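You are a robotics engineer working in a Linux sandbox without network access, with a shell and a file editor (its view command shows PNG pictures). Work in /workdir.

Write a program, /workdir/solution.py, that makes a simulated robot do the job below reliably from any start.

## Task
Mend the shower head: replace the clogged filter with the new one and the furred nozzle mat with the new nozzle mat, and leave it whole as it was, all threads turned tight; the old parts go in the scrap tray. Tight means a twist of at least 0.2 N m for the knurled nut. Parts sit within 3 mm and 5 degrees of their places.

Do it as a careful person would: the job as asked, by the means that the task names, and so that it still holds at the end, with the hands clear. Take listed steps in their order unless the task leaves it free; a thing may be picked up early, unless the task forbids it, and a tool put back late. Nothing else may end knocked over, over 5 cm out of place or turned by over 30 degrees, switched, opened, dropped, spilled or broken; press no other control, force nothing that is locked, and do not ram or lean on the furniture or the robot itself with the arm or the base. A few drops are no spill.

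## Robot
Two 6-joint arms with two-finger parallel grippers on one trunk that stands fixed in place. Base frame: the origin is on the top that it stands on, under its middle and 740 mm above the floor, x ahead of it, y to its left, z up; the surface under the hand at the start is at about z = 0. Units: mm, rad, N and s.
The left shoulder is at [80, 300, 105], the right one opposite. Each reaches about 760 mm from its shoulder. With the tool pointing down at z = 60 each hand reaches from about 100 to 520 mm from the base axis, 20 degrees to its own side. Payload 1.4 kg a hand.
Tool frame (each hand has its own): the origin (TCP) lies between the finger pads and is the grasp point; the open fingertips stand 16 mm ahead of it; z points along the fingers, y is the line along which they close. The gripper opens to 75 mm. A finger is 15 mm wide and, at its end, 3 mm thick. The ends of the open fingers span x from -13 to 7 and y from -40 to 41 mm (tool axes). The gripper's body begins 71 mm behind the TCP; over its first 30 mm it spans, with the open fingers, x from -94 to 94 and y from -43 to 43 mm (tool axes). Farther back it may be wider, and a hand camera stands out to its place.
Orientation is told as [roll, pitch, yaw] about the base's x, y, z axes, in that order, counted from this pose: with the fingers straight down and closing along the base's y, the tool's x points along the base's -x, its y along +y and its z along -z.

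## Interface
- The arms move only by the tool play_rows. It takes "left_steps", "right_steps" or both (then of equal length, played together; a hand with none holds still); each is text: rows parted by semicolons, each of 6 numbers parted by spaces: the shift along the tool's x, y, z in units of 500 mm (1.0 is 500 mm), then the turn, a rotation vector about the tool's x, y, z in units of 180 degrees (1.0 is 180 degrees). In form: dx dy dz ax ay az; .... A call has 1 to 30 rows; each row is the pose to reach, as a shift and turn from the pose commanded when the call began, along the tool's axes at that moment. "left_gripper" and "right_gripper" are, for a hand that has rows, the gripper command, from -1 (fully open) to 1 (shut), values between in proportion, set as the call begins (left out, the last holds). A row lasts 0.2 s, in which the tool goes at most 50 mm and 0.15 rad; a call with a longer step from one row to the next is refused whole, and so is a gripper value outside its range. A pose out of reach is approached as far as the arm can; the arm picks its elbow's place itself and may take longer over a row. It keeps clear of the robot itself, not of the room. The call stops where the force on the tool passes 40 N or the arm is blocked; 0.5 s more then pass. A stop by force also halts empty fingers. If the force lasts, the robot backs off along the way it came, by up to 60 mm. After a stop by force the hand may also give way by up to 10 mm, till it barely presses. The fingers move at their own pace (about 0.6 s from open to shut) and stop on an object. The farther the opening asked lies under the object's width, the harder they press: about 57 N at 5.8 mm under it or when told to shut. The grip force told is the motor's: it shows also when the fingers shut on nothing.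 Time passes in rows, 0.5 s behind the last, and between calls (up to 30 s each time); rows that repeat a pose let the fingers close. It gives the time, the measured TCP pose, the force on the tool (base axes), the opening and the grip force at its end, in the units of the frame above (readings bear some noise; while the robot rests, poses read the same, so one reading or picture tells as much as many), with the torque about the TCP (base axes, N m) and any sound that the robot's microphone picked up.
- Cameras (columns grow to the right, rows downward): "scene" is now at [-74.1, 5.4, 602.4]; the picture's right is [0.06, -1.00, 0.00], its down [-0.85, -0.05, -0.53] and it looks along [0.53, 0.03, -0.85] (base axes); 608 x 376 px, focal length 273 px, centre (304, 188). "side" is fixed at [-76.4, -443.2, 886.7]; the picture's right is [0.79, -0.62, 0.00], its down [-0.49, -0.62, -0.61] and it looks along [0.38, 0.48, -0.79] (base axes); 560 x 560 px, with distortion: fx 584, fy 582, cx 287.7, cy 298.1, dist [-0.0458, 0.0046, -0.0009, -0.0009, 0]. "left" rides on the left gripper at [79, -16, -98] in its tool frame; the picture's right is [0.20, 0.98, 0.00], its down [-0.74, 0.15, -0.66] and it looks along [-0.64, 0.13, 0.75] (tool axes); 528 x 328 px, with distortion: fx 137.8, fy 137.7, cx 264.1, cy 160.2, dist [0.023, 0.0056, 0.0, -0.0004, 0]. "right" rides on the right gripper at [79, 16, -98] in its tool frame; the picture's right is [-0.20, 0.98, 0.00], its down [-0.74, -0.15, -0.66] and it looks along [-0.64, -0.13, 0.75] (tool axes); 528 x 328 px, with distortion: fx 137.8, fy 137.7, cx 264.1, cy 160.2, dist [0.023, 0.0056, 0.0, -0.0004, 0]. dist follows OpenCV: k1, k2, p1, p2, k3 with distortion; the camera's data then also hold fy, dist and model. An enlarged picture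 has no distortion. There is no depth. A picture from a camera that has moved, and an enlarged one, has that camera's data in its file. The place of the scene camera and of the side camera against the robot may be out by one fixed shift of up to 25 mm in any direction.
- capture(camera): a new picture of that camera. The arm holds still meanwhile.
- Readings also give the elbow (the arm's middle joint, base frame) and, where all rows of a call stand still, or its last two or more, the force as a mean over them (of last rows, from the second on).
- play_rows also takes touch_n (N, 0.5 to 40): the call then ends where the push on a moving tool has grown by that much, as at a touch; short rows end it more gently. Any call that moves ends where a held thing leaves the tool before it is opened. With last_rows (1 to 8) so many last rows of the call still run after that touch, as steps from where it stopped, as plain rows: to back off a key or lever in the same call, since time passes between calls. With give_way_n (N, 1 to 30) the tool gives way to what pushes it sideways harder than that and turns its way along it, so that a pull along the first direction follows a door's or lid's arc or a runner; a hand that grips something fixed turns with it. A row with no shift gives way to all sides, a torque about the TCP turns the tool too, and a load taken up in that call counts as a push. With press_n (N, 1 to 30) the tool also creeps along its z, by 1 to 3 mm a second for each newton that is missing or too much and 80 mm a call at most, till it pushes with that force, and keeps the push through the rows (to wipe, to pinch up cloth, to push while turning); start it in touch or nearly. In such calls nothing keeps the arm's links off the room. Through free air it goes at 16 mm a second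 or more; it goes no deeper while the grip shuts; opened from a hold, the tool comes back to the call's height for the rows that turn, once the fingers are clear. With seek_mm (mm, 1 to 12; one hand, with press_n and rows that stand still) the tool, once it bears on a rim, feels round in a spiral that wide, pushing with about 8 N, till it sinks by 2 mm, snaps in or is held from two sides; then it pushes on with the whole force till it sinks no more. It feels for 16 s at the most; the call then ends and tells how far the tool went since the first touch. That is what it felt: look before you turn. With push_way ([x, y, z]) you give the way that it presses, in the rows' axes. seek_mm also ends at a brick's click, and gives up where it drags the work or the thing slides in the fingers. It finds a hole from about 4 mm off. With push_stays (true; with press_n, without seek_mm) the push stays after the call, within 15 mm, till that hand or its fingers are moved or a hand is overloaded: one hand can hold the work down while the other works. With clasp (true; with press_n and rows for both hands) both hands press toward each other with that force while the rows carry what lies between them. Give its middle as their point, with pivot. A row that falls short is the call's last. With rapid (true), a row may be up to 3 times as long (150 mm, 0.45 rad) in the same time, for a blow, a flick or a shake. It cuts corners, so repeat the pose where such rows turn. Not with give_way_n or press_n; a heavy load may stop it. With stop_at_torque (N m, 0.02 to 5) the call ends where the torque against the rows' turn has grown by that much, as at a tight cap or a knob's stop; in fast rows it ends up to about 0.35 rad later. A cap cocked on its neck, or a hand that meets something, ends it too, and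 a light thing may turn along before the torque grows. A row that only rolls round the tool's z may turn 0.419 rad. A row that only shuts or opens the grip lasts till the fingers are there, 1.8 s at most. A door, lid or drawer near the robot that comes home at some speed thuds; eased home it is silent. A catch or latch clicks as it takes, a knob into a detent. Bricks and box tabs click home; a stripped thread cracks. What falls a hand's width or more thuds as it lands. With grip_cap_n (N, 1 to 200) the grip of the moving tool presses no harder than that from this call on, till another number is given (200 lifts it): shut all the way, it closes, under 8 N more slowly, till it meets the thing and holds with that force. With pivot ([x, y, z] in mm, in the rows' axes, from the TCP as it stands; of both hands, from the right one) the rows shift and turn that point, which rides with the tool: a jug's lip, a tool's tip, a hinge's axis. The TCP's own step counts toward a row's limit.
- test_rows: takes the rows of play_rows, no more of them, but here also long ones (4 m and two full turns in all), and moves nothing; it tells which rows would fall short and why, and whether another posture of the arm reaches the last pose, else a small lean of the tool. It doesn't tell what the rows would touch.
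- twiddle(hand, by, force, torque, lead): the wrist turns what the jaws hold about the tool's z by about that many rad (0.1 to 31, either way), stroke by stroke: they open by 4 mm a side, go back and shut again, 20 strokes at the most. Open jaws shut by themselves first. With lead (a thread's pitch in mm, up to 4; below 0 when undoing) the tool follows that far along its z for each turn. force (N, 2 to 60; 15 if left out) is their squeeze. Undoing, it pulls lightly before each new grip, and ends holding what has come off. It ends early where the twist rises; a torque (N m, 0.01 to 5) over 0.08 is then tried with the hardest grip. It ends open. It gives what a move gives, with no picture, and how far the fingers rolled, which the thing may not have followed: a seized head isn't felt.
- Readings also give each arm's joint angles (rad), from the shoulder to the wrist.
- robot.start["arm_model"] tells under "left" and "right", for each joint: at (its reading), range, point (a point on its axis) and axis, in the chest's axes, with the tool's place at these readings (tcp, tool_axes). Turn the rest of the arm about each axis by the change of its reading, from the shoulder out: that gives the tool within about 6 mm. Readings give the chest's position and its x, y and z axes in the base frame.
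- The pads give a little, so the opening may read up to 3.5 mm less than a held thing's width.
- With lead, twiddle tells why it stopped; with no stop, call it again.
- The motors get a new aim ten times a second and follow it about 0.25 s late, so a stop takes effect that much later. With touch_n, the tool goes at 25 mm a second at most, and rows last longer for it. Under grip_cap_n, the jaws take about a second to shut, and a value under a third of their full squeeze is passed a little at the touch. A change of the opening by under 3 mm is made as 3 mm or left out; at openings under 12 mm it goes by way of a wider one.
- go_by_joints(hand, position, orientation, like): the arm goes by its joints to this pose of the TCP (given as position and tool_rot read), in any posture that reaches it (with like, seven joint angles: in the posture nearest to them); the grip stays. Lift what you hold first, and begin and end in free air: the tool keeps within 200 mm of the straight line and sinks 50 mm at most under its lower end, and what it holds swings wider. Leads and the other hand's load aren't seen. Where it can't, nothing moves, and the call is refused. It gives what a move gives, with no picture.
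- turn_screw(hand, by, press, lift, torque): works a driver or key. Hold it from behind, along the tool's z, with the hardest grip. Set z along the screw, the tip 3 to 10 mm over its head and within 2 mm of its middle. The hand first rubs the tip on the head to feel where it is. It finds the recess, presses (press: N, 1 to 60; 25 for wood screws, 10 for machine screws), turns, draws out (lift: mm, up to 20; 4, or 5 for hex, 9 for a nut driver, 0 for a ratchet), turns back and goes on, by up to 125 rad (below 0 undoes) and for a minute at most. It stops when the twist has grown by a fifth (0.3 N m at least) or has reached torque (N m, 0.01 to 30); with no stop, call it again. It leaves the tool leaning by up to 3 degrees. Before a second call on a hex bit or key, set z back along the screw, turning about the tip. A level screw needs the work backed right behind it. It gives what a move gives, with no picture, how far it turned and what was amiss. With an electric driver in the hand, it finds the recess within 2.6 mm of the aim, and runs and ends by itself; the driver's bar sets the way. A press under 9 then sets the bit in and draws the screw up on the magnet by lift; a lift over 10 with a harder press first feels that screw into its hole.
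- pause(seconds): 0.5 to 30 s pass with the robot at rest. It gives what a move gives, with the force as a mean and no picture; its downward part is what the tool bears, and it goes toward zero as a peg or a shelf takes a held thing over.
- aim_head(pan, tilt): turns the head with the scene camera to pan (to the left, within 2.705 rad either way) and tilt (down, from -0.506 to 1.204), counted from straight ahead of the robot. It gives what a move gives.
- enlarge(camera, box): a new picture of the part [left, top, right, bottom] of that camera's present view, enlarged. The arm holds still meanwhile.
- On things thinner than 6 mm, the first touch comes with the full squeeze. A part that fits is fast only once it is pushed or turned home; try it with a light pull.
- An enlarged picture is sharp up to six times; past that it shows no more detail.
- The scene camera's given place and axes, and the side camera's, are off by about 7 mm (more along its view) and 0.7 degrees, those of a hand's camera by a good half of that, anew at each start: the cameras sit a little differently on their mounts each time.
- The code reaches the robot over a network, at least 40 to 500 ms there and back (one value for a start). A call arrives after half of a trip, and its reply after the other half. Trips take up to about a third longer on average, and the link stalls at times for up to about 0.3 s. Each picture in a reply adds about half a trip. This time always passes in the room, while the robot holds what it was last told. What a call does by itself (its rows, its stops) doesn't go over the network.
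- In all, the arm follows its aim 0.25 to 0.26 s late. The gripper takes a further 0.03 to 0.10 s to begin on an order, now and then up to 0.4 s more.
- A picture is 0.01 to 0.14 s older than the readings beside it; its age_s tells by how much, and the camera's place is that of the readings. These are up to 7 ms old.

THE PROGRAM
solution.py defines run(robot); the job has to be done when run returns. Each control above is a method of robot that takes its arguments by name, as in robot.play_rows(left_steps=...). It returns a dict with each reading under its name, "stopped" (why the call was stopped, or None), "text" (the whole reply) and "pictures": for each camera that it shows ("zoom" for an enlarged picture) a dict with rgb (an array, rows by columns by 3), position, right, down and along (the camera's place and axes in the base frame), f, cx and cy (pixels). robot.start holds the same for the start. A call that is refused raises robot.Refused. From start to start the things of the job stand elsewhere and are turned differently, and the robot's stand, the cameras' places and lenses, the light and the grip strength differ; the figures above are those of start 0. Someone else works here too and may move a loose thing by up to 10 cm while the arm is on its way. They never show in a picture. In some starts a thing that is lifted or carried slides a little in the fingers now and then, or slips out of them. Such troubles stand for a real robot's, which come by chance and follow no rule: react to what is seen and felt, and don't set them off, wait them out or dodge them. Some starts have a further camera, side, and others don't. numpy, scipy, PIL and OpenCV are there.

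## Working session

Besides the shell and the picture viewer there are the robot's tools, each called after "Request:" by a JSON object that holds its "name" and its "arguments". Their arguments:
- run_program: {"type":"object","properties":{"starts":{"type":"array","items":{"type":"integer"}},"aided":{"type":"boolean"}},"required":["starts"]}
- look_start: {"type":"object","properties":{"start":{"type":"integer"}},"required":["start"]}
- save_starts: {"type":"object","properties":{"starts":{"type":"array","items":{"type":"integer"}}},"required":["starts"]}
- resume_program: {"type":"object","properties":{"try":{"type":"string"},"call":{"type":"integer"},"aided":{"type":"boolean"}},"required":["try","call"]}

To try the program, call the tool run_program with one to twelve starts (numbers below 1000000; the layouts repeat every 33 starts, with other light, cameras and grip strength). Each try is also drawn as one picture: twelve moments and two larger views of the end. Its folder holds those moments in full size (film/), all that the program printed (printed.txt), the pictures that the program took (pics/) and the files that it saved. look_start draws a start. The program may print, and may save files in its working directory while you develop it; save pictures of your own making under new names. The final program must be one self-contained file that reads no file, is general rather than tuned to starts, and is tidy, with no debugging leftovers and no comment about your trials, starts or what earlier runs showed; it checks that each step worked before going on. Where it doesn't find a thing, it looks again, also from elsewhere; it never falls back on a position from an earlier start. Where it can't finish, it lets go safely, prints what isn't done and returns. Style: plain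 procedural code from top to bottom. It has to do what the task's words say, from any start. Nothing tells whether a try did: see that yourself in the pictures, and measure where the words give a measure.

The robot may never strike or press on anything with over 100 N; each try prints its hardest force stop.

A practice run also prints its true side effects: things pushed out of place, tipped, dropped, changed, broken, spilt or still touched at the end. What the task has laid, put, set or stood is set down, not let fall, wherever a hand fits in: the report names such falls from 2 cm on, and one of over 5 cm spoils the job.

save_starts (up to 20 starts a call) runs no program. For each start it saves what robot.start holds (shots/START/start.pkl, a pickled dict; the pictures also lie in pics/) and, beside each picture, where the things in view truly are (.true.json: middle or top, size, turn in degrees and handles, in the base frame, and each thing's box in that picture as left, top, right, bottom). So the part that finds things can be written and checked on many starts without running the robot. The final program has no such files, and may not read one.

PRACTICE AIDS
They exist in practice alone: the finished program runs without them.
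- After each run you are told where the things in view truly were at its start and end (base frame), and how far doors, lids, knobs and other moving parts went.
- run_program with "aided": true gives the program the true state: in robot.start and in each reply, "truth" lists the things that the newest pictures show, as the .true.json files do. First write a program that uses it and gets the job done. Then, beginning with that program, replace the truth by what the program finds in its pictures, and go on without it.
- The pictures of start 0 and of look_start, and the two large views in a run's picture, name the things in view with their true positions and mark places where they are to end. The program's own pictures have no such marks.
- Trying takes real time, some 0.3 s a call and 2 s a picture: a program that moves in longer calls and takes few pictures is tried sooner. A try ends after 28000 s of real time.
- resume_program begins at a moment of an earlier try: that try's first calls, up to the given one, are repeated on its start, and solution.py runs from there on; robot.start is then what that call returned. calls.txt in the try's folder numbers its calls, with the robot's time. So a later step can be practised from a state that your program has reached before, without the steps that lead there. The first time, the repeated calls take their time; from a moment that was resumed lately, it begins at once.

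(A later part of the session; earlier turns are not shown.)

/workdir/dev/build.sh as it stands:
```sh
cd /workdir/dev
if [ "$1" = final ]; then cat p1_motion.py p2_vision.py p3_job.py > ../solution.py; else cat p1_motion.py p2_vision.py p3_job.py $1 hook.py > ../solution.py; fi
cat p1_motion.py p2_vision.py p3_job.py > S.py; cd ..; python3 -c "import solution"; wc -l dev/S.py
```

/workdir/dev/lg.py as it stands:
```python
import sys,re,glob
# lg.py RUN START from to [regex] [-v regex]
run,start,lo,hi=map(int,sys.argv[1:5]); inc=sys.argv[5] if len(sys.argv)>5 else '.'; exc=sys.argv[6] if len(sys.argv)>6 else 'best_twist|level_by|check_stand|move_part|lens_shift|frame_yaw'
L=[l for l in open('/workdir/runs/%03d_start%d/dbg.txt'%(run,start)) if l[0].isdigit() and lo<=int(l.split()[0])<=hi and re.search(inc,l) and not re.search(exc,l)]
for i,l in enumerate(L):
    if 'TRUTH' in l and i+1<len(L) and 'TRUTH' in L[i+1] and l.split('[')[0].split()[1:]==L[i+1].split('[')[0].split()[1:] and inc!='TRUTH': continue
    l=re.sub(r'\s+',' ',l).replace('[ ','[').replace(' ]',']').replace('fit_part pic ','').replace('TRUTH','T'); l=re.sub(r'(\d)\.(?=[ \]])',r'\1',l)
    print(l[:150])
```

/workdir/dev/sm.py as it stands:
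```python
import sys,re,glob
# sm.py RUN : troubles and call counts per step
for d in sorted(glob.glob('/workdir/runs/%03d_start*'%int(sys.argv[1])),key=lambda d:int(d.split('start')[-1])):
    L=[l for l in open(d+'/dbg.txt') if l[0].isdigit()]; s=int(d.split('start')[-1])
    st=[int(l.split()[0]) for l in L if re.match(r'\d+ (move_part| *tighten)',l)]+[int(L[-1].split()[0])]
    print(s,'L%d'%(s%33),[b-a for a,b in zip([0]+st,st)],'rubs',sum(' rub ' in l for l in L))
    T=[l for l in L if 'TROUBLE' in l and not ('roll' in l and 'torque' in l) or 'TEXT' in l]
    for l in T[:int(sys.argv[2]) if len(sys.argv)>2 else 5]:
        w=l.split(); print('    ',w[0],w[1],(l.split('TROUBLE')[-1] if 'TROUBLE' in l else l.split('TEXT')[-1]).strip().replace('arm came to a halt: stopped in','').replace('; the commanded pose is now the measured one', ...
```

```bash
cd /workdir/dev; python3 sm.py 44 | cut -c1-160; python3 lg.py 44 120010 0 700 'TRUTH.*nut|TROUBLE|spot|STOPPED.*held' | awk '$1>125' | cut -c1-130 | head -50
```

```text
20000 L2 [46, 111, 36, 31, 32, 68, 43, 48, 37, 66] rubs 5
30001 L4 [32, 113, 36, 39, 31, 47, 38, 37, 30, 66] rubs 1
40002 L6 [32, 114, 34, 46, 31, 51, 42, 40, 35, 67] rubs 3
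50003 L8 [39, 113, 36, 31, 32, 123, 83, 43, 32, 69] rubs 3
60004 L10 [39, 118, 38, 33, 34, 84, 86, 44, 38, 71] rubs 3
70005 L12 [46, 121, 37, 37, 36, 48, 39, 44, 55, 71] rubs 3
     425 grasp the fingers did not get the nut
80006 L14 [32, 115, 37, 37, 35, 91, 42, 47, 33, 78] rubs 4
90007 L16 [39, 122, 37, 33, 31, 52, 82, 46, 83, 71] rubs 5
100008 L18 [32, 112, 35, 37, 34, 48, 44, 40, 32, 66] rubs 3
110009 L20 [39, 113, 37, 33, 32, 80, 85, 38, 57, 74] rubs 1
120010 L22 [32, 295, 33, 33, 32, 50, 42, 37, 34, 67] rubs 1
     132 TEXT ['heard: thud']
     132 go_over the right  row 21 (right hand): the held thing left the tool
     146 pick_up the nut is not where it was thought to be
     184 pick_up the nut is not where it was thought to be
     223 pick_up the nut is not where it was thought to be
130011 L24 [39, 112, 36, 32, 32, 86, 71, 39, 31, 65] rubs 2
130 T knurled nut [123, -121, 127, 149, 1] 
130 free_spot nut (R) -> [252 -236 0] 
132 T knurled nut [300, -136, 13, 58, 90] 
132 STOPPED stopped in row 21 (right hand): the held thing left the tool; the commanded pose is now the measured one 
132 go_over R nut [252 -236 0] TROUBLE the right arm came to a halt: stopped in row 21 (right hand): the held thing left the tool;
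133 T knurled nut [298, -137, 13, 70, 85] 
146 pick_up R nut TROUBLE the nut is not where it was thought to be 
148 spot nut pic -> 
149 spot nut pic -> 
150 spot nut pic -> 
151 spot nut pic -> 
152 spot nut pic -> 
153 spot nut pic -> 
155 spot nut pic -> 
157 spot nut pic -> 
160 spot nut pic -> 
163 spot nut pic -> 
164 spot nut pic -> 
166 spot nut pic -> 
167 spot nut pic -> 
169 spot nut pic -> 
170 spot nut pic -> 
172 spot nut pic -> [486 8 0] 
184 pick_up L nut TROUBLE the nut is not where it was thought to be 
186 spot nut pic -> 
187 spot nut pic -> 
188 spot nut pic -> 
189 spot nut pic -> 
190 spot nut pic -> 
191 spot nut pic -> 
193 spot nut pic -> 
195 spot nut pic -> 
198 spot nut pic -> 
201 spot nut pic -> 
202 spot nut pic -> 
204 spot nut pic -> 
205 spot nut pic -> 
207 spot nut pic -> 
208 spot nut pic -> 
210 spot nut pic -> [480 -50 0] 
223 pick_up R nut TROUBLE the nut is not where it was thought to be 
225 spot nut pic -> 
226 spot nut pic -> 
227 spot nut pic -> 
228 spot nut pic -> 
229 spot nut pic -> 
230 spot nut pic -> 
232 spot nut pic -> 
234 spot nut pic -> 
237 spot nut pic -> 
```

```bash
cd /workdir/dev; python3 lg.py 44 120010 237 330 'TRUTH.*(nut|filter)|TROUBLE|spot.*\[|grasp' | cut -c1-130 | head -14; echo; python3 lg.py 44 90007 440 525 'TRUTH.*nut|nut \[|comes_off|sink|grasp|lying|upturned|set_aside' | cut -c1-130 | head -40
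```

```text
256 spot nut pic -> [278 -142 0] 
276 T new filter [308, -90, 5, 3, 0] 
278 T knurled nut [299, -136, 13, 69, 85] 
278 grasp_tumbled_nut R fit[285.7 -139.1 0] tilt[0 0] 0.54 -> (-1.20 [0.8 -0.5 0]) 
281 T knurled nut [291, -143, 134, -135, 16] 
283 free_spot nut (R R) -> [280 -200 0] 
309 T knurled nut [290, -202, 8, -170, 0] 
309 grasp R nut [277.2 -204.2 5.4] 0.15 -> at[276.8 -203.8 4.5] F[-1 -0 -0] Tz0.04 o25.9 g56 
311 T knurled nut [290, -202, 16, -172, 0] 
312 free_spot nut (R) -> [280 -204 0] 
323 T knurled nut [291, -201, 8, -172, 0] 

444 go_over R nut [208.1 -177.5 0] [0 0 1] -> -1.17 
446 nut [208.1 -177.5 4] 60 8 -> fit[208.5 -179.4 -1.4] tilt[3.3 -0.2] 0.88 
448 nut [208.5 -179.4 -1.4] 25 8 -> fit[207.8 -177.6 1.1] tilt[2.1 1.4] 0.95 
448 is_upturned fit[207.8 -177.6 1.1] tilt[2.1 1.4] 0.95 -> False 
457 T knurled nut [212, -176, 8, -21, 0] 
457 grasp R nut [207.8 -177.5 3.6] -1.17 -> at[206.9 -177.4 2.9] F[-1 0 1] Tz-0.01 o25.9 g54 
458 T knurled nut [211, -176, 28, -21, 0] 
459 nut [206 -177.9 20.2] 12 8 -> fit[207.7 -179.9 19.4] tilt[0.2 0.3] 0.86 
469 T knurled nut [289, -65, 115, 142, 1] 
472 sink R [285.5 -67.1 116.1] 1.50 99.61 -> 108.35 at[284.9 -67.9 108.6] F[-2 -2 -2] Tz-0.04 o25.7 g54 
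476 T knurled nut [290, -60, 128, -29, 1] 
476 comes_off R -> True at[288.8 -66 120.5] F[-0 -1 -1] Tz0.03 o25.7 g54 
483 T knurled nut [288, -64, 116, 145, 2] 
486 sink R [284.3 -66.1 116.1] 1.50 99.61 -> 108.76 at[284.4 -67.2 108.8] F[1 2 1] Tz-0.03 o25.6 g54 
490 T knurled nut [287, -60, 127, -28, 3] 
490 comes_off R -> True at[285.8 -65.4 119.2] F[-1 -0 -2] Tz-0.02 o25.6 g54 
500 T knurled nut [289, -67, 116, 144, 2] 
503 sink R [285.7 -69.3 116.1] 1.50 99.61 -> 108.45 at[285.5 -69.4 108.7] F[-1 -3 -2] Tz0.01 o25.6 g54 
507 T knurled nut [288, -63, 128, -28, 2] 
507 comes_off R -> True at[286.2 -68.1 120.5] F[-0 -1 -3] Tz0.00 o25.6 g55 
517 T knurled nut [291, -62, 116, 144, 2] 
519 sink R [287.1 -65 116.1] 1.50 99.61 -> 109.08 at[287.1 -65 108.9] F[-2 -3 -3] Tz0.05 o25.6 g54 
520 T knurled nut [289, -63, 112, -26, 0] 
523 comes_off R -> False at[287.9 -68.7 104.4] F[-2 -2 -4] Tz-0.01 o25.6 g54 
```

```bash
cd /workdir/dev; sh build.sh final; cp S.py S_run045.py; cmp S.py ../solution.py && echo same; awk 'length>120' ../solution.py | wc -l; grep -n "#" ../solution.py | grep -v -- "------" | cut -c1-140; python3 -c "
s=[200013+i*1000+i*2 for i in range(12)]
print(s,[x%33 for x in s])
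s=[33*(7000+911*i)+l for i,l in enumerate((0,3,5,7,9,13,15,19,23,27,28,32))]; print(s,[x%33 for x in s])"
```

```text
1555 dev/S.py
same
0
21:# Points on one side of the hand: tool x, distance out from the finger's pad, height over the fingertips.
34:# Clear edges of each thing: radius, and height over its underside.
51:# Bounds on each thing's warmth of colour, counted from the table's.
1232:        # A mat that rises with the frame is shaken off while the stud still guides it.
[200013, 201015, 202017, 203019, 204021, 205023, 206025, 207027, 208029, 209031, 210033, 211035] [0, 12, 24, 3, 15, 27, 6, 18, 30, 9, 21, 0]
[231000, 261066, 291131, 321196, 351261, 381328, 411393, 441460, 471527, 501594, 531658, 561725] [0, 3, 5, 7, 9, 13, 15, 19, 23, 27, 28, 32]
```

Request:
{"name": "run_program", "arguments": {"starts": [231000,261066,291131,321196,351261,381328,411393,441460,471527,501594,531658,561725]}}

```text
start 231000: the program ran to its end; ended at 1265 s after 621 calls; force stops 0; side effects: none; picture: runs/045_start231000/film.png
truly, at the start (base frame, mm): new filter middle [228.0, 116.0, 5.0], turned 20.0 degrees; new nozzle mat middle [418.0, 229.0, 8.0], turned -94.0 degrees; face frame middle [283.0, -13.0, 89.0], turned -90.0 degrees; knurled nut middle [283.0, -13.0, 105.0], turned -90.0 degrees; furred nozzle mat middle [283.0, -13.0, 85.0], turned -90.0 degrees; scrap tray top [300.0, -274.0, 4.0], turned -117.0 degrees; scrap tray middle [300.0, -274.0, 13.0], turned -117.0 degrees; shower head leaflet middle [619.0, 89.0, 133.0], turned -94.0 degrees
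truly, at the end (base frame, mm): new filter middle [284.0, -14.0, 73.0], turned -3.0 degrees; new nozzle mat middle [282.0, -14.0, 85.0], turned -150.0 degrees; face frame middle [283.0, -13.0, 89.0], turned 30.0 degrees; knurled nut middle [283.0, -13.0, 105.0], turned 105.0 degrees; clogged filter middle [329.0, -213.0, 9.0], turned -159.0 degrees; furred nozzle mat middle [290.0, -297.0, 12.0], turned -135.0 degrees; scrap tray top [300.0, -274.0, 4.0], turned -117.0 degrees; scrap tray middle [300.0, -274.0, 13.0], turned -117.0 degrees; shower head leaflet middle [619.0, 89.0, 133.0], turned -94.0 degrees
Another go at the frame, because the right arm came to a halt: stopped in row 8 (right hand): the held thing left the tool; the commanded pose is now the measured one.
Another go at the frame, because the right arm came to a halt: stopped in row 1 (right hand): the held thing left the tool; the commanded pose is now the measured one.
Another go at the frame, because the right arm came to a halt: stopped in row 1 (right hand): the held thing left the tool; the commanded pose is now the measured one.
Another go at the frame, because the frame is not where it was thought to be.
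The shower head is mended.

start 261066: the program ran to its end; ended at 988 s after 487 calls; force stops 0; side effects: none; picture: runs/045_start261066/film.png
truly, at the start (base frame, mm): new filter middle [135.0, -82.0, 5.0], turned 80.0 degrees; new nozzle mat middle [223.0, 136.0, 8.0], turned -60.0 degrees; face frame middle [251.0, -65.0, 89.0], turned -93.0 degrees; knurled nut middle [251.0, -65.0, 105.0], turned -93.0 degrees; furred nozzle mat middle [251.0, -65.0, 85.0], turned -93.0 degrees; scrap tray top [252.0, -285.0, 4.0], turned -85.0 degrees; scrap tray middle [252.0, -285.0, 13.0], turned -85.0 degrees; shower head leaflet middle [553.0, -57.0, 133.0], turned -105.0 degrees
truly, at the end (base frame, mm): new filter middle [251.0, -65.0, 73.0], turned -93.0 degrees; new nozzle mat middle [251.0, -65.0, 85.0], turned -94.0 degrees; face frame middle [251.0, -65.0, 89.0], turned -93.0 degrees; knurled nut middle [251.0, -65.0, 105.0], turned 99.0 degrees; clogged filter middle [258.0, -348.0, 9.0], turned 17.0 degrees; furred nozzle mat middle [249.0, -265.0, 12.0], turned -126.0 degrees; scrap tray top [252.0, -285.0, 4.0], turned -85.0 degrees; scrap tray middle [252.0, -285.0, 13.0], turned -85.0 degrees; shower head leaflet middle [553.0, -57.0, 133.0], turned -105.0 degrees
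The shower head is mended.

start 291131: the program ran to its end; ended at 1239 s after 530 calls; force stops 0; side effects: none; picture: runs/045_start291131/film.png
truly, at the start (base frame, mm): new filter middle [228.0, 147.0, 5.0], turned -35.0 degrees; new nozzle mat middle [144.0, 12.0, 8.0], turned -29.0 degrees; face frame middle [278.0, -110.0, 89.0], turned -95.0 degrees; knurled nut middle [278.0, -110.0, 105.0], turned -95.0 degrees; furred nozzle mat middle [278.0, -110.0, 85.0], turned -95.0 degrees; scrap tray top [345.0, -370.0, 4.0], turned -70.0 degrees; scrap tray middle [345.0, -370.0, 13.0], turned -70.0 degrees; shower head leaflet middle [620.0, -165.0, 133.0], turned -92.0 degrees
truly, at the end (base frame, mm): new filter middle [278.0, -110.0, 73.0], turned -105.0 degrees; new nozzle mat middle [278.0, -110.0, 85.0], turned 146.0 degrees; face frame middle [277.0, -110.0, 89.0], turned -95.0 degrees; knurled nut middle [278.0, -110.0, 105.0], turned 119.0 degrees; clogged filter middle [322.0, -310.0, 9.0], turned -135.0 degrees; furred nozzle mat middle [352.0, -393.0, 12.0], turned -150.0 degrees; scrap tray top [345.0, -370.0, 4.0], turned -70.0 degrees; scrap tray middle [345.0, -370.0, 13.0], turned -70.0 degrees; shower head leaflet middle [620.0, -165.0, 133.0], turned -92.0 degrees
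Another go at the new mat, because the new mat is not where it was thought to be.
The shower head is mended.

start 321196: the program ran to its end; ended at 1192 s after 526 calls; force stops 0; side effects: none; picture: runs/045_start321196/film.png
truly, at the start (base frame, mm): new filter middle [118.0, -54.0, 5.0], turned -20.0 degrees; new nozzle mat middle [120.0, 123.0, 8.0], turned 139.0 degrees; face frame middle [256.0, -42.0, 89.0], turned -89.0 degrees; knurled nut middle [256.0, -42.0, 105.0], turned -89.0 degrees; furred nozzle mat middle [256.0, -42.0, 85.0], turned -89.0 degrees; scrap tray top [326.0, -253.0, 4.0], turned -86.0 degrees; scrap tray middle [326.0, -253.0, 13.0], turned -86.0 degrees; shower head leaflet middle [596.0, -25.0, 133.0], turned -91.0 degrees
truly, at the end (base frame, mm): new filter middle [255.0, -42.0, 73.0], turned -124.0 degrees; new nozzle mat middle [256.0, -42.0, 85.0], turned 90.0 degrees; face frame middle [255.0, -42.0, 89.0], turned -89.0 degrees; knurled nut middle [256.0, -42.0, 105.0], turned 104.0 degrees; clogged filter middle [320.0, -189.0, 9.0], turned -155.0 degrees; furred nozzle mat middle [322.0, -274.0, 12.0], turned -132.0 degrees; scrap tray top [326.0, -253.0, 4.0], turned -86.0 degrees; scrap tray middle [326.0, -253.0, 13.0], turned -86.0 degrees; shower head leaflet middle [596.0, -25.0, 133.0], turned -91.0 degrees
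The shower head is mended.

start 351261: the program ran to its end; ended at 1054 s after 515 calls; force stops 0; side effects: none; picture: runs/045_start351261/film.png
truly, at the start (base frame, mm): new filter middle [353.0, 89.0, 5.0], turned 23.0 degrees; new nozzle mat middle [376.0, 342.0, 8.0], turned -73.0 degrees; face frame middle [258.0, 36.0, 89.0], turned -85.0 degrees; knurled nut middle [258.0, 36.0, 105.0], turned -85.0 degrees; furred nozzle mat middle [258.0, 36.0, 85.0], turned -85.0 degrees; scrap tray top [299.0, -191.0, 4.0], turned -104.0 degrees; scrap tray middle [299.0, -191.0, 13.0], turned -104.0 degrees; shower head leaflet middle [618.0, 34.0, 133.0], turned -85.0 degrees
truly, at the end (base frame, mm): new filter middle [258.0, 36.0, 73.0], turned -25.0 degrees; new nozzle mat middle [258.0, 35.0, 85.0], turned -145.0 degrees; face frame middle [258.0, 36.0, 89.0], turned -85.0 degrees; knurled nut middle [258.0, 36.0, 105.0], turned -57.0 degrees; clogged filter middle [314.0, -128.0, 9.0], turned -149.0 degrees; furred nozzle mat middle [291.0, -218.0, 12.0], turned -123.0 degrees; scrap tray top [299.0, -191.0, 4.0], turned -104.0 degrees; scrap tray middle [299.0, -191.0, 13.0], turned -104.0 degrees
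The shower head is mended.

start 381328: the program ran to its end; ended at 1009 s after 496 calls; force stops 0; side effects: none; picture: runs/045_start381328/film.png
truly, at the start (base frame, mm): new filter middle [244.0, -75.0, 5.0], turned 122.0 degrees; new nozzle mat middle [251.0, -330.0, 8.0], turned 31.0 degrees; face frame middle [347.0, -217.0, 89.0], turned -44.0 degrees; knurled nut middle [347.0, -217.0, 105.0], turned -44.0 degrees; furred nozzle mat middle [347.0, -217.0, 85.0], turned -44.0 degrees; scrap tray top [477.0, -463.0, 4.0], turned -21.0 degrees; scrap tray middle [477.0, -463.0, 13.0], turned -21.0 degrees; shower head leaflet middle [513.0, -61.0, 133.0], turned -43.0 degrees
truly, at the end (base frame, mm): new filter middle [347.0, -218.0, 73.0], turned -66.0 degrees; new nozzle mat middle [347.0, -217.0, 85.0], turned 77.0 degrees; face frame middle [347.0, -218.0, 89.0], turned -43.0 degrees; knurled nut middle [347.0, -217.0, 105.0], turned 150.0 degrees; clogged filter middle [417.0, -441.0, 9.0], turned -15.0 degrees; furred nozzle mat middle [500.0, -471.0, 12.0], turned -80.0 degrees; scrap tray top [477.0, -463.0, 4.0], turned -21.0 degrees; scrap tray middle [477.0, -463.0, 13.0], turned -21.0 degrees; shower head leaflet middle [513.0, -61.0, 133.0], turned -43.0 degrees
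Another go at the new filter, because the fingers do not get down beside the new filter.
The shower head is mended.

start 411393: the program ran to its end; ended at 1094 s after 520 calls; force stops 0; side effects: none; picture: runs/045_start411393/film.png
truly, at the start (base frame, mm): new filter middle [380.0, -105.0, 5.0], turned -36.0 degrees; new nozzle mat middle [184.0, 72.0, 8.0], turned -129.0 degrees; face frame middle [298.0, -171.0, 89.0], turned -85.0 degrees; knurled nut middle [298.0, -171.0, 105.0], turned -85.0 degrees; furred nozzle mat middle [298.0, -171.0, 85.0], turned -85.0 degrees; scrap tray top [236.0, -403.0, 4.0], turned -96.0 degrees; scrap tray middle [236.0, -403.0, 13.0], turned -96.0 degrees; shower head leaflet middle [643.0, -129.0, 133.0], turned -80.0 degrees
truly, at the end (base frame, mm): new filter middle [298.0, -171.0, 73.0], turned -153.0 degrees; new nozzle mat middle [298.0, -171.0, 85.0], turned -145.0 degrees; face frame middle [297.0, -171.0, 89.0], turned -85.0 degrees; knurled nut middle [298.0, -171.0, 105.0], turned 109.0 degrees; clogged filter middle [228.0, -464.0, 9.0], turned 22.0 degrees; furred nozzle mat middle [239.0, -378.0, 12.0], turned -133.0 degrees; scrap tray top [236.0, -403.0, 4.0], turned -96.0 degrees; scrap tray middle [236.0, -403.0, 13.0], turned -96.0 degrees
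The shower head is mended.

start 441460: the program ran to its end; ended at 1299 s after 576 calls; force stops 0; side effects: none; picture: runs/045_start441460/film.png
truly, at the start (base frame, mm): new filter middle [195.0, -9.0, 5.0], turned 69.0 degrees; new nozzle mat middle [391.0, 135.0, 8.0], turned -41.0 degrees; face frame middle [298.0, -37.0, 89.0], turned -85.0 degrees; knurled nut middle [298.0, -37.0, 105.0], turned -85.0 degrees; furred nozzle mat middle [298.0, -37.0, 85.0], turned -85.0 degrees; scrap tray top [233.0, -220.0, 4.0], turned -54.0 degrees; scrap tray middle [233.0, -220.0, 13.0], turned -54.0 degrees; shower head leaflet middle [669.0, -47.0, 133.0], turned -87.0 degrees
truly, at the end (base frame, mm): new filter middle [298.0, -37.0, 73.0], turned -108.0 degrees; new nozzle mat middle [298.0, -37.0, 85.0], turned -144.0 degrees; face frame middle [298.0, -36.0, 89.0], turned -84.0 degrees; knurled nut middle [298.0, -37.0, 105.0], turned 58.0 degrees; clogged filter middle [269.0, -271.0, 9.0], turned 50.0 degrees; furred nozzle mat middle [220.0, -202.0, 12.0], turned -99.0 degrees; scrap tray top [233.0, -220.0, 4.0], turned -54.0 degrees; scrap tray middle [233.0, -220.0, 13.0], turned -54.0 degrees
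Another go at the frame, because the frame is not where it was thought to be.
The shower head is mended.

start 471527: the program ran to its end; ended at 1214 s after 537 calls; force stops 0; side effects: none; picture: runs/045_start471527/film.png
truly, at the start (base frame, mm): new filter middle [166.0, 106.0, 5.0], turned 142.0 degrees; new nozzle mat middle [404.0, 181.0, 8.0], turned 45.0 degrees; face frame middle [273.0, 61.0, 89.0], turned -85.0 degrees; knurled nut middle [273.0, 61.0, 105.0], turned -85.0 degrees; furred nozzle mat middle [273.0, 61.0, 85.0], turned -85.0 degrees; scrap tray top [229.0, -147.0, 4.0], turned -46.0 degrees; scrap tray middle [229.0, -147.0, 13.0], turned -46.0 degrees; shower head leaflet middle [635.0, -43.0, 133.0], turned -88.0 degrees
truly, at the end (base frame, mm): new filter middle [272.0, 60.0, 73.0], turned 149.0 degrees; new nozzle mat middle [273.0, 61.0, 85.0], turned 38.0 degrees; face frame middle [272.0, 61.0, 89.0], turned -86.0 degrees; knurled nut middle [273.0, 61.0, 105.0], turned -148.0 degrees; clogged filter middle [187.0, -103.0, 9.0], turned -128.0 degrees; furred nozzle mat middle [244.0, -163.0, 12.0], turned -107.0 degrees; scrap tray top [229.0, -147.0, 4.0], turned -46.0 degrees; scrap tray middle [229.0, -147.0, 13.0], turned -46.0 degrees
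The shower head is mended.

start 501594: the program ran to its end; ended at 1089 s after 516 calls; force stops 0; side effects: none; picture: runs/045_start501594/film.png
truly, at the start (base frame, mm): new filter middle [188.0, 34.0, 5.0], turned -96.0 degrees; new nozzle mat middle [262.0, 196.0, 8.0], turned -83.0 degrees; face frame middle [291.0, 54.0, 89.0], turned -84.0 degrees; knurled nut middle [291.0, 54.0, 105.0], turned -84.0 degrees; furred nozzle mat middle [291.0, 54.0, 85.0], turned -84.0 degrees; scrap tray top [256.0, -129.0, 4.0], turned -45.0 degrees; scrap tray middle [256.0, -129.0, 13.0], turned -45.0 degrees; shower head leaflet middle [520.0, 46.0, 133.0], turned -81.0 degrees
truly, at the end (base frame, mm): new filter middle [292.0, 54.0, 73.0], turned 42.0 degrees; new nozzle mat middle [292.0, 54.0, 85.0], turned -83.0 degrees; face frame middle [292.0, 54.0, 89.0], turned -85.0 degrees; knurled nut middle [291.0, 54.0, 105.0], turned -85.0 degrees; clogged filter middle [212.0, -90.0, 9.0], turned -124.0 degrees; furred nozzle mat middle [270.0, -146.0, 12.0], turned -104.0 degrees; scrap tray top [256.0, -129.0, 4.0], turned -45.0 degrees; scrap tray middle [256.0, -129.0, 13.0], turned -45.0 degrees; shower head leaflet middle [520.0, 46.0, 133.0], turned -81.0 degrees
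The shower head is mended.

start 531658: the program ran to its end; ended at 1154 s after 541 calls; force stops 0; side effects: none; picture: runs/045_start531658/film.png
truly, at the start (base frame, mm): new filter middle [223.0, -303.0, 5.0], turned -41.0 degrees; new nozzle mat middle [108.0, 139.0, 8.0], turned -36.0 degrees; face frame middle [297.0, -150.0, 89.0], turned -45.0 degrees; knurled nut middle [297.0, -150.0, 105.0], turned -45.0 degrees; furred nozzle mat middle [297.0, -150.0, 85.0], turned -45.0 degrees; scrap tray top [456.0, -365.0, 4.0], turned -71.0 degrees; scrap tray middle [456.0, -365.0, 13.0], turned -71.0 degrees; shower head leaflet middle [444.0, 25.0, 133.0], turned -51.0 degrees
truly, at the end (base frame, mm): new filter middle [298.0, -149.0, 73.0], turned -10.0 degrees; new nozzle mat middle [297.0, -149.0, 85.0], turned -165.0 degrees; face frame middle [298.0, -150.0, 89.0], turned -45.0 degrees; knurled nut middle [297.0, -150.0, 105.0], turned 131.0 degrees; clogged filter middle [437.0, -305.0, 9.0], turned -82.0 degrees; furred nozzle mat middle [464.0, -389.0, 12.0], turned -90.0 degrees; scrap tray top [456.0, -365.0, 4.0], turned -71.0 degrees; scrap tray middle [456.0, -365.0, 13.0], turned -71.0 degrees; shower head leaflet middle [444.0, 25.0, 133.0], turned -51.0 degrees
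Another go at the nut, because the nut is not where it was thought to be.
The shower head is mended.

start 561725: the program ran to its end; ended at 1135 s after 558 calls; force stops 0; side effects: none; picture: runs/045_start561725/film.png
truly, at the start (base frame, mm): new filter middle [377.0, 231.0, 5.0], turned 166.0 degrees; new nozzle mat middle [225.0, 162.0, 8.0], turned -42.0 degrees; face frame middle [251.0, -43.0, 89.0], turned -90.0 degrees; knurled nut middle [251.0, -43.0, 105.0], turned -90.0 degrees; furred nozzle mat middle [251.0, -43.0, 85.0], turned -90.0 degrees; scrap tray top [240.0, -323.0, 4.0], turned -68.0 degrees; scrap tray middle [240.0, -323.0, 13.0], turned -68.0 degrees; shower head leaflet middle [562.0, -182.0, 133.0], turned -102.0 degrees
truly, at the end (base frame, mm): new filter middle [251.0, -43.0, 73.0], turned 41.0 degrees; new nozzle mat middle [251.0, -42.0, 85.0], turned -150.0 degrees; face frame middle [250.0, -43.0, 89.0], turned -89.0 degrees; knurled nut middle [251.0, -43.0, 105.0], turned 80.0 degrees; clogged filter middle [262.0, -381.0, 9.0], turned -131.0 degrees; furred nozzle mat middle [228.0, -302.0, 12.0], turned -140.0 degrees; scrap tray top [240.0, -323.0, 4.0], turned -68.0 degrees; scrap tray middle [240.0, -323.0, 13.0], turned -68.0 degrees; shower head leaflet middle [562.0, -182.0, 133.0], turned -102.0 degrees
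Another go at the new mat, because the left arm came to a halt: stopped in row 1 (left hand): the held thing left the tool; the commanded pose is now the measured one.
The shower head is mended.
```

View /workdir/runs/045_start231000/film.png

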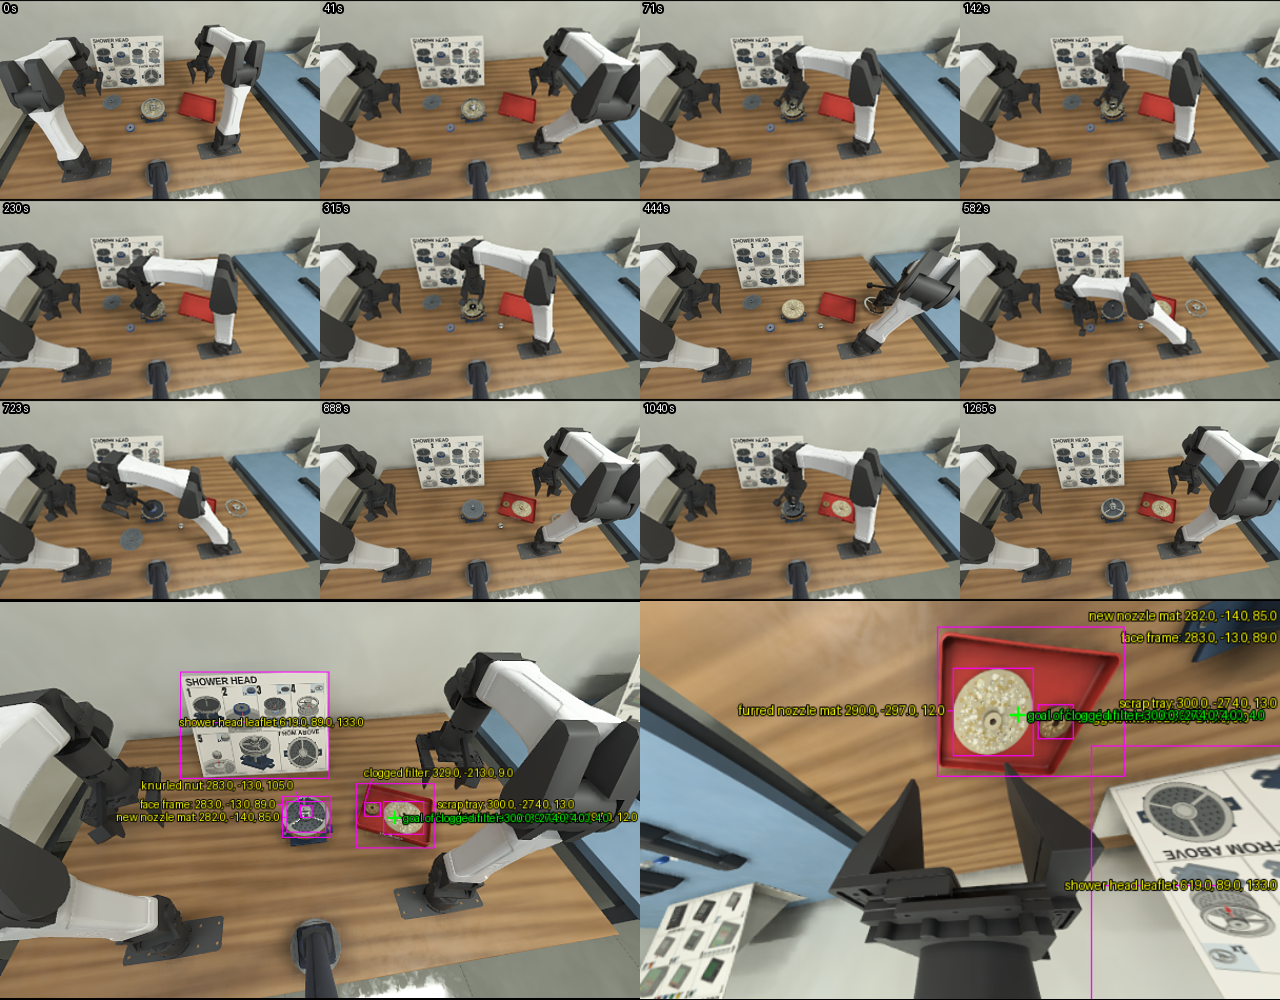

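```bash
cd /workdir/runs/045_start231000; paste <(ls pics | grep png | grep -v ^000 | cut -c1-5) <(grep -E "enlarge|capture" calls.txt | awk '{printf "%s(%d)\n", $1,$2}') | tr '\t\n' '= '
```

```text
006_z=5(5) 008_z=7(6) 010_z=9(7) 017_z=15(14) 019_z=17(15) 021_z=19(16) 024_s=21(17) 027_z=23(23) 029_z=25(25) 032_z=27(28) 035_z=29(34) 038_s=31(41) 039_s=32(42) 043_z=35(50) 159_s=129(282) 162_z=132(286) 179_z=148(313) 193_z=160(334) 196_z=163(339) 219_s=184(382) 228_z=193(397) 230_z=195(399) 240_z=204(413) 241_s=205(421) 249_z=213(429) 251_z=215(431) 260_z=223(443) 261_s=224(443) 264_z=227(447) 281_z=243(475) 291_z=253(494) 295_z=256(497) 296_z=257(497) 310_z=271(514) 313_z=274(521) 326_z=286(546) 329_z=289(550) 330_z=290(550) 348_z=307(571) 352_z=311(579) 355_z=313(582) 364_z=322(597) 366_z=324(602) 390_z=347(636) 395_z=352(644) 401_z=357(656) 405_z=361(660) 407_z=363(664) 417_z=373(681) 418_s=374(681) 422_z=378(691) 441_z=396(725) 443_z=398(728) 452_z=407(742) 454_z=409(749) 477_z=431(785) 482_z=436(792) 488_z=441(803) 490_z=443(805) 494_z=447(819) 498_z=451(842) 503_z=455(865) 505_s=457(888) 506_z=458(888) 507_z=459(889) 508_z=460(889) 509_z=461(890) 510_z=462(890) 512_z=464(896) 514_z=466(900) 516_z=468(907) 521_z=473(917) 525_z=477(921) 527_z=479(923) 537_z=488(938) 540_z=491(949) 558_z=509(980) 564_z=514(990) 568_z=518(996) 570_z=520(998) 578_z=528(1010) 
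```

```bash
cd /workdir/runs/045_start231000/pics; python3 - <<'E'
import cv2,numpy as np,glob
ims=[]
for n in (193,196,219,228,230,240):
    im=cv2.imread(glob.glob('%03d_*.png'%n)[0]); im=cv2.resize(im,(420,260),interpolation=cv2.INTER_AREA)
    cv2.putText(im,str(n),(3,15),0,.5,(0,255,255),1); ims.append(im)
cv2.imwrite('/workdir/pics/m.png',np.vstack([np.hstack(ims[:3]),np.hstack(ims[3:])]))
E
sed -n 148,196p ../calls.txt | awk '{printf "%s(%.1f)%s ", $1,$2,substr($4,1,3)}'
```

```text
148(313.5)enl 149(315.2)pla 150(316.0)pla 151(318.6)pla 152(320.4)pla 153(323.0)pla 154(324.7)pla 155(327.4)pla 156(328.8)pla 157(330.4)pla 158(332.1)pla 159(334.5)pla 160(334.6)enl 161(336.7)pla 162(339.1)pla 163(339.3)enl 164(341.0)pla 165(341.8)pla 166(344.4)pla 167(345.8)pla 168(348.4)pla 169(351.0)pla 170(352.8)pla 171(355.0)pla 172(357.6)pla 173(360.2)pla 174(362.9)pla 175(363.9)pla 176(366.5)pla 177(369.1)pla 178(370.1)pla 179(372.7)pla 180(375.4)pla 181(378.1)pla 182(380.7)pla 183(382.8)pla 184(382.9)cap 185(383.2)tes 186(389.9)pla 187(391.1)pla 188(392.3)pla 189(393.9)pla 190(394.5)tes 191(396.1)pla 192(397.1)pla 193(397.2)enl 194(399.6)pla 195(399.7)enl 196(401.1)pla 
```

View /workdir/pics/m.png

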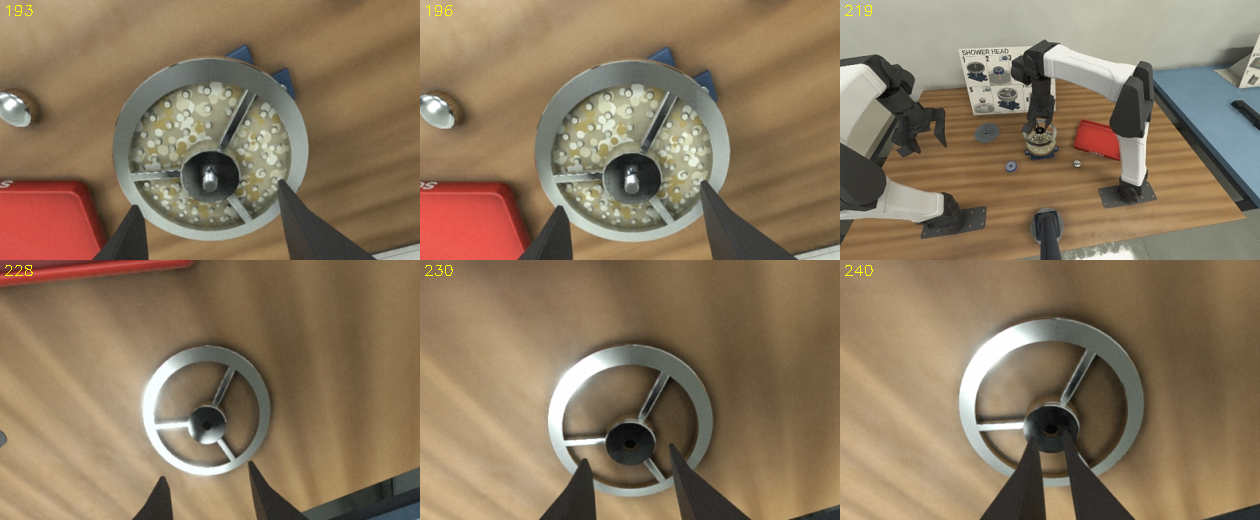

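```bash
cd /workdir; cmp solution.py runs/045_start561725/solution.py && echo "same file as the last tries"; grep -nE "^import|^from|open\(|truth|pickle" solution.py; wc -l solution.py
```

```text
same file as the last tries
5:import re
7:import cv2
8:import numpy as np
9:from scipy.optimize import least_squares
10:from scipy.signal import fftconvolve
1555 solution.py
```

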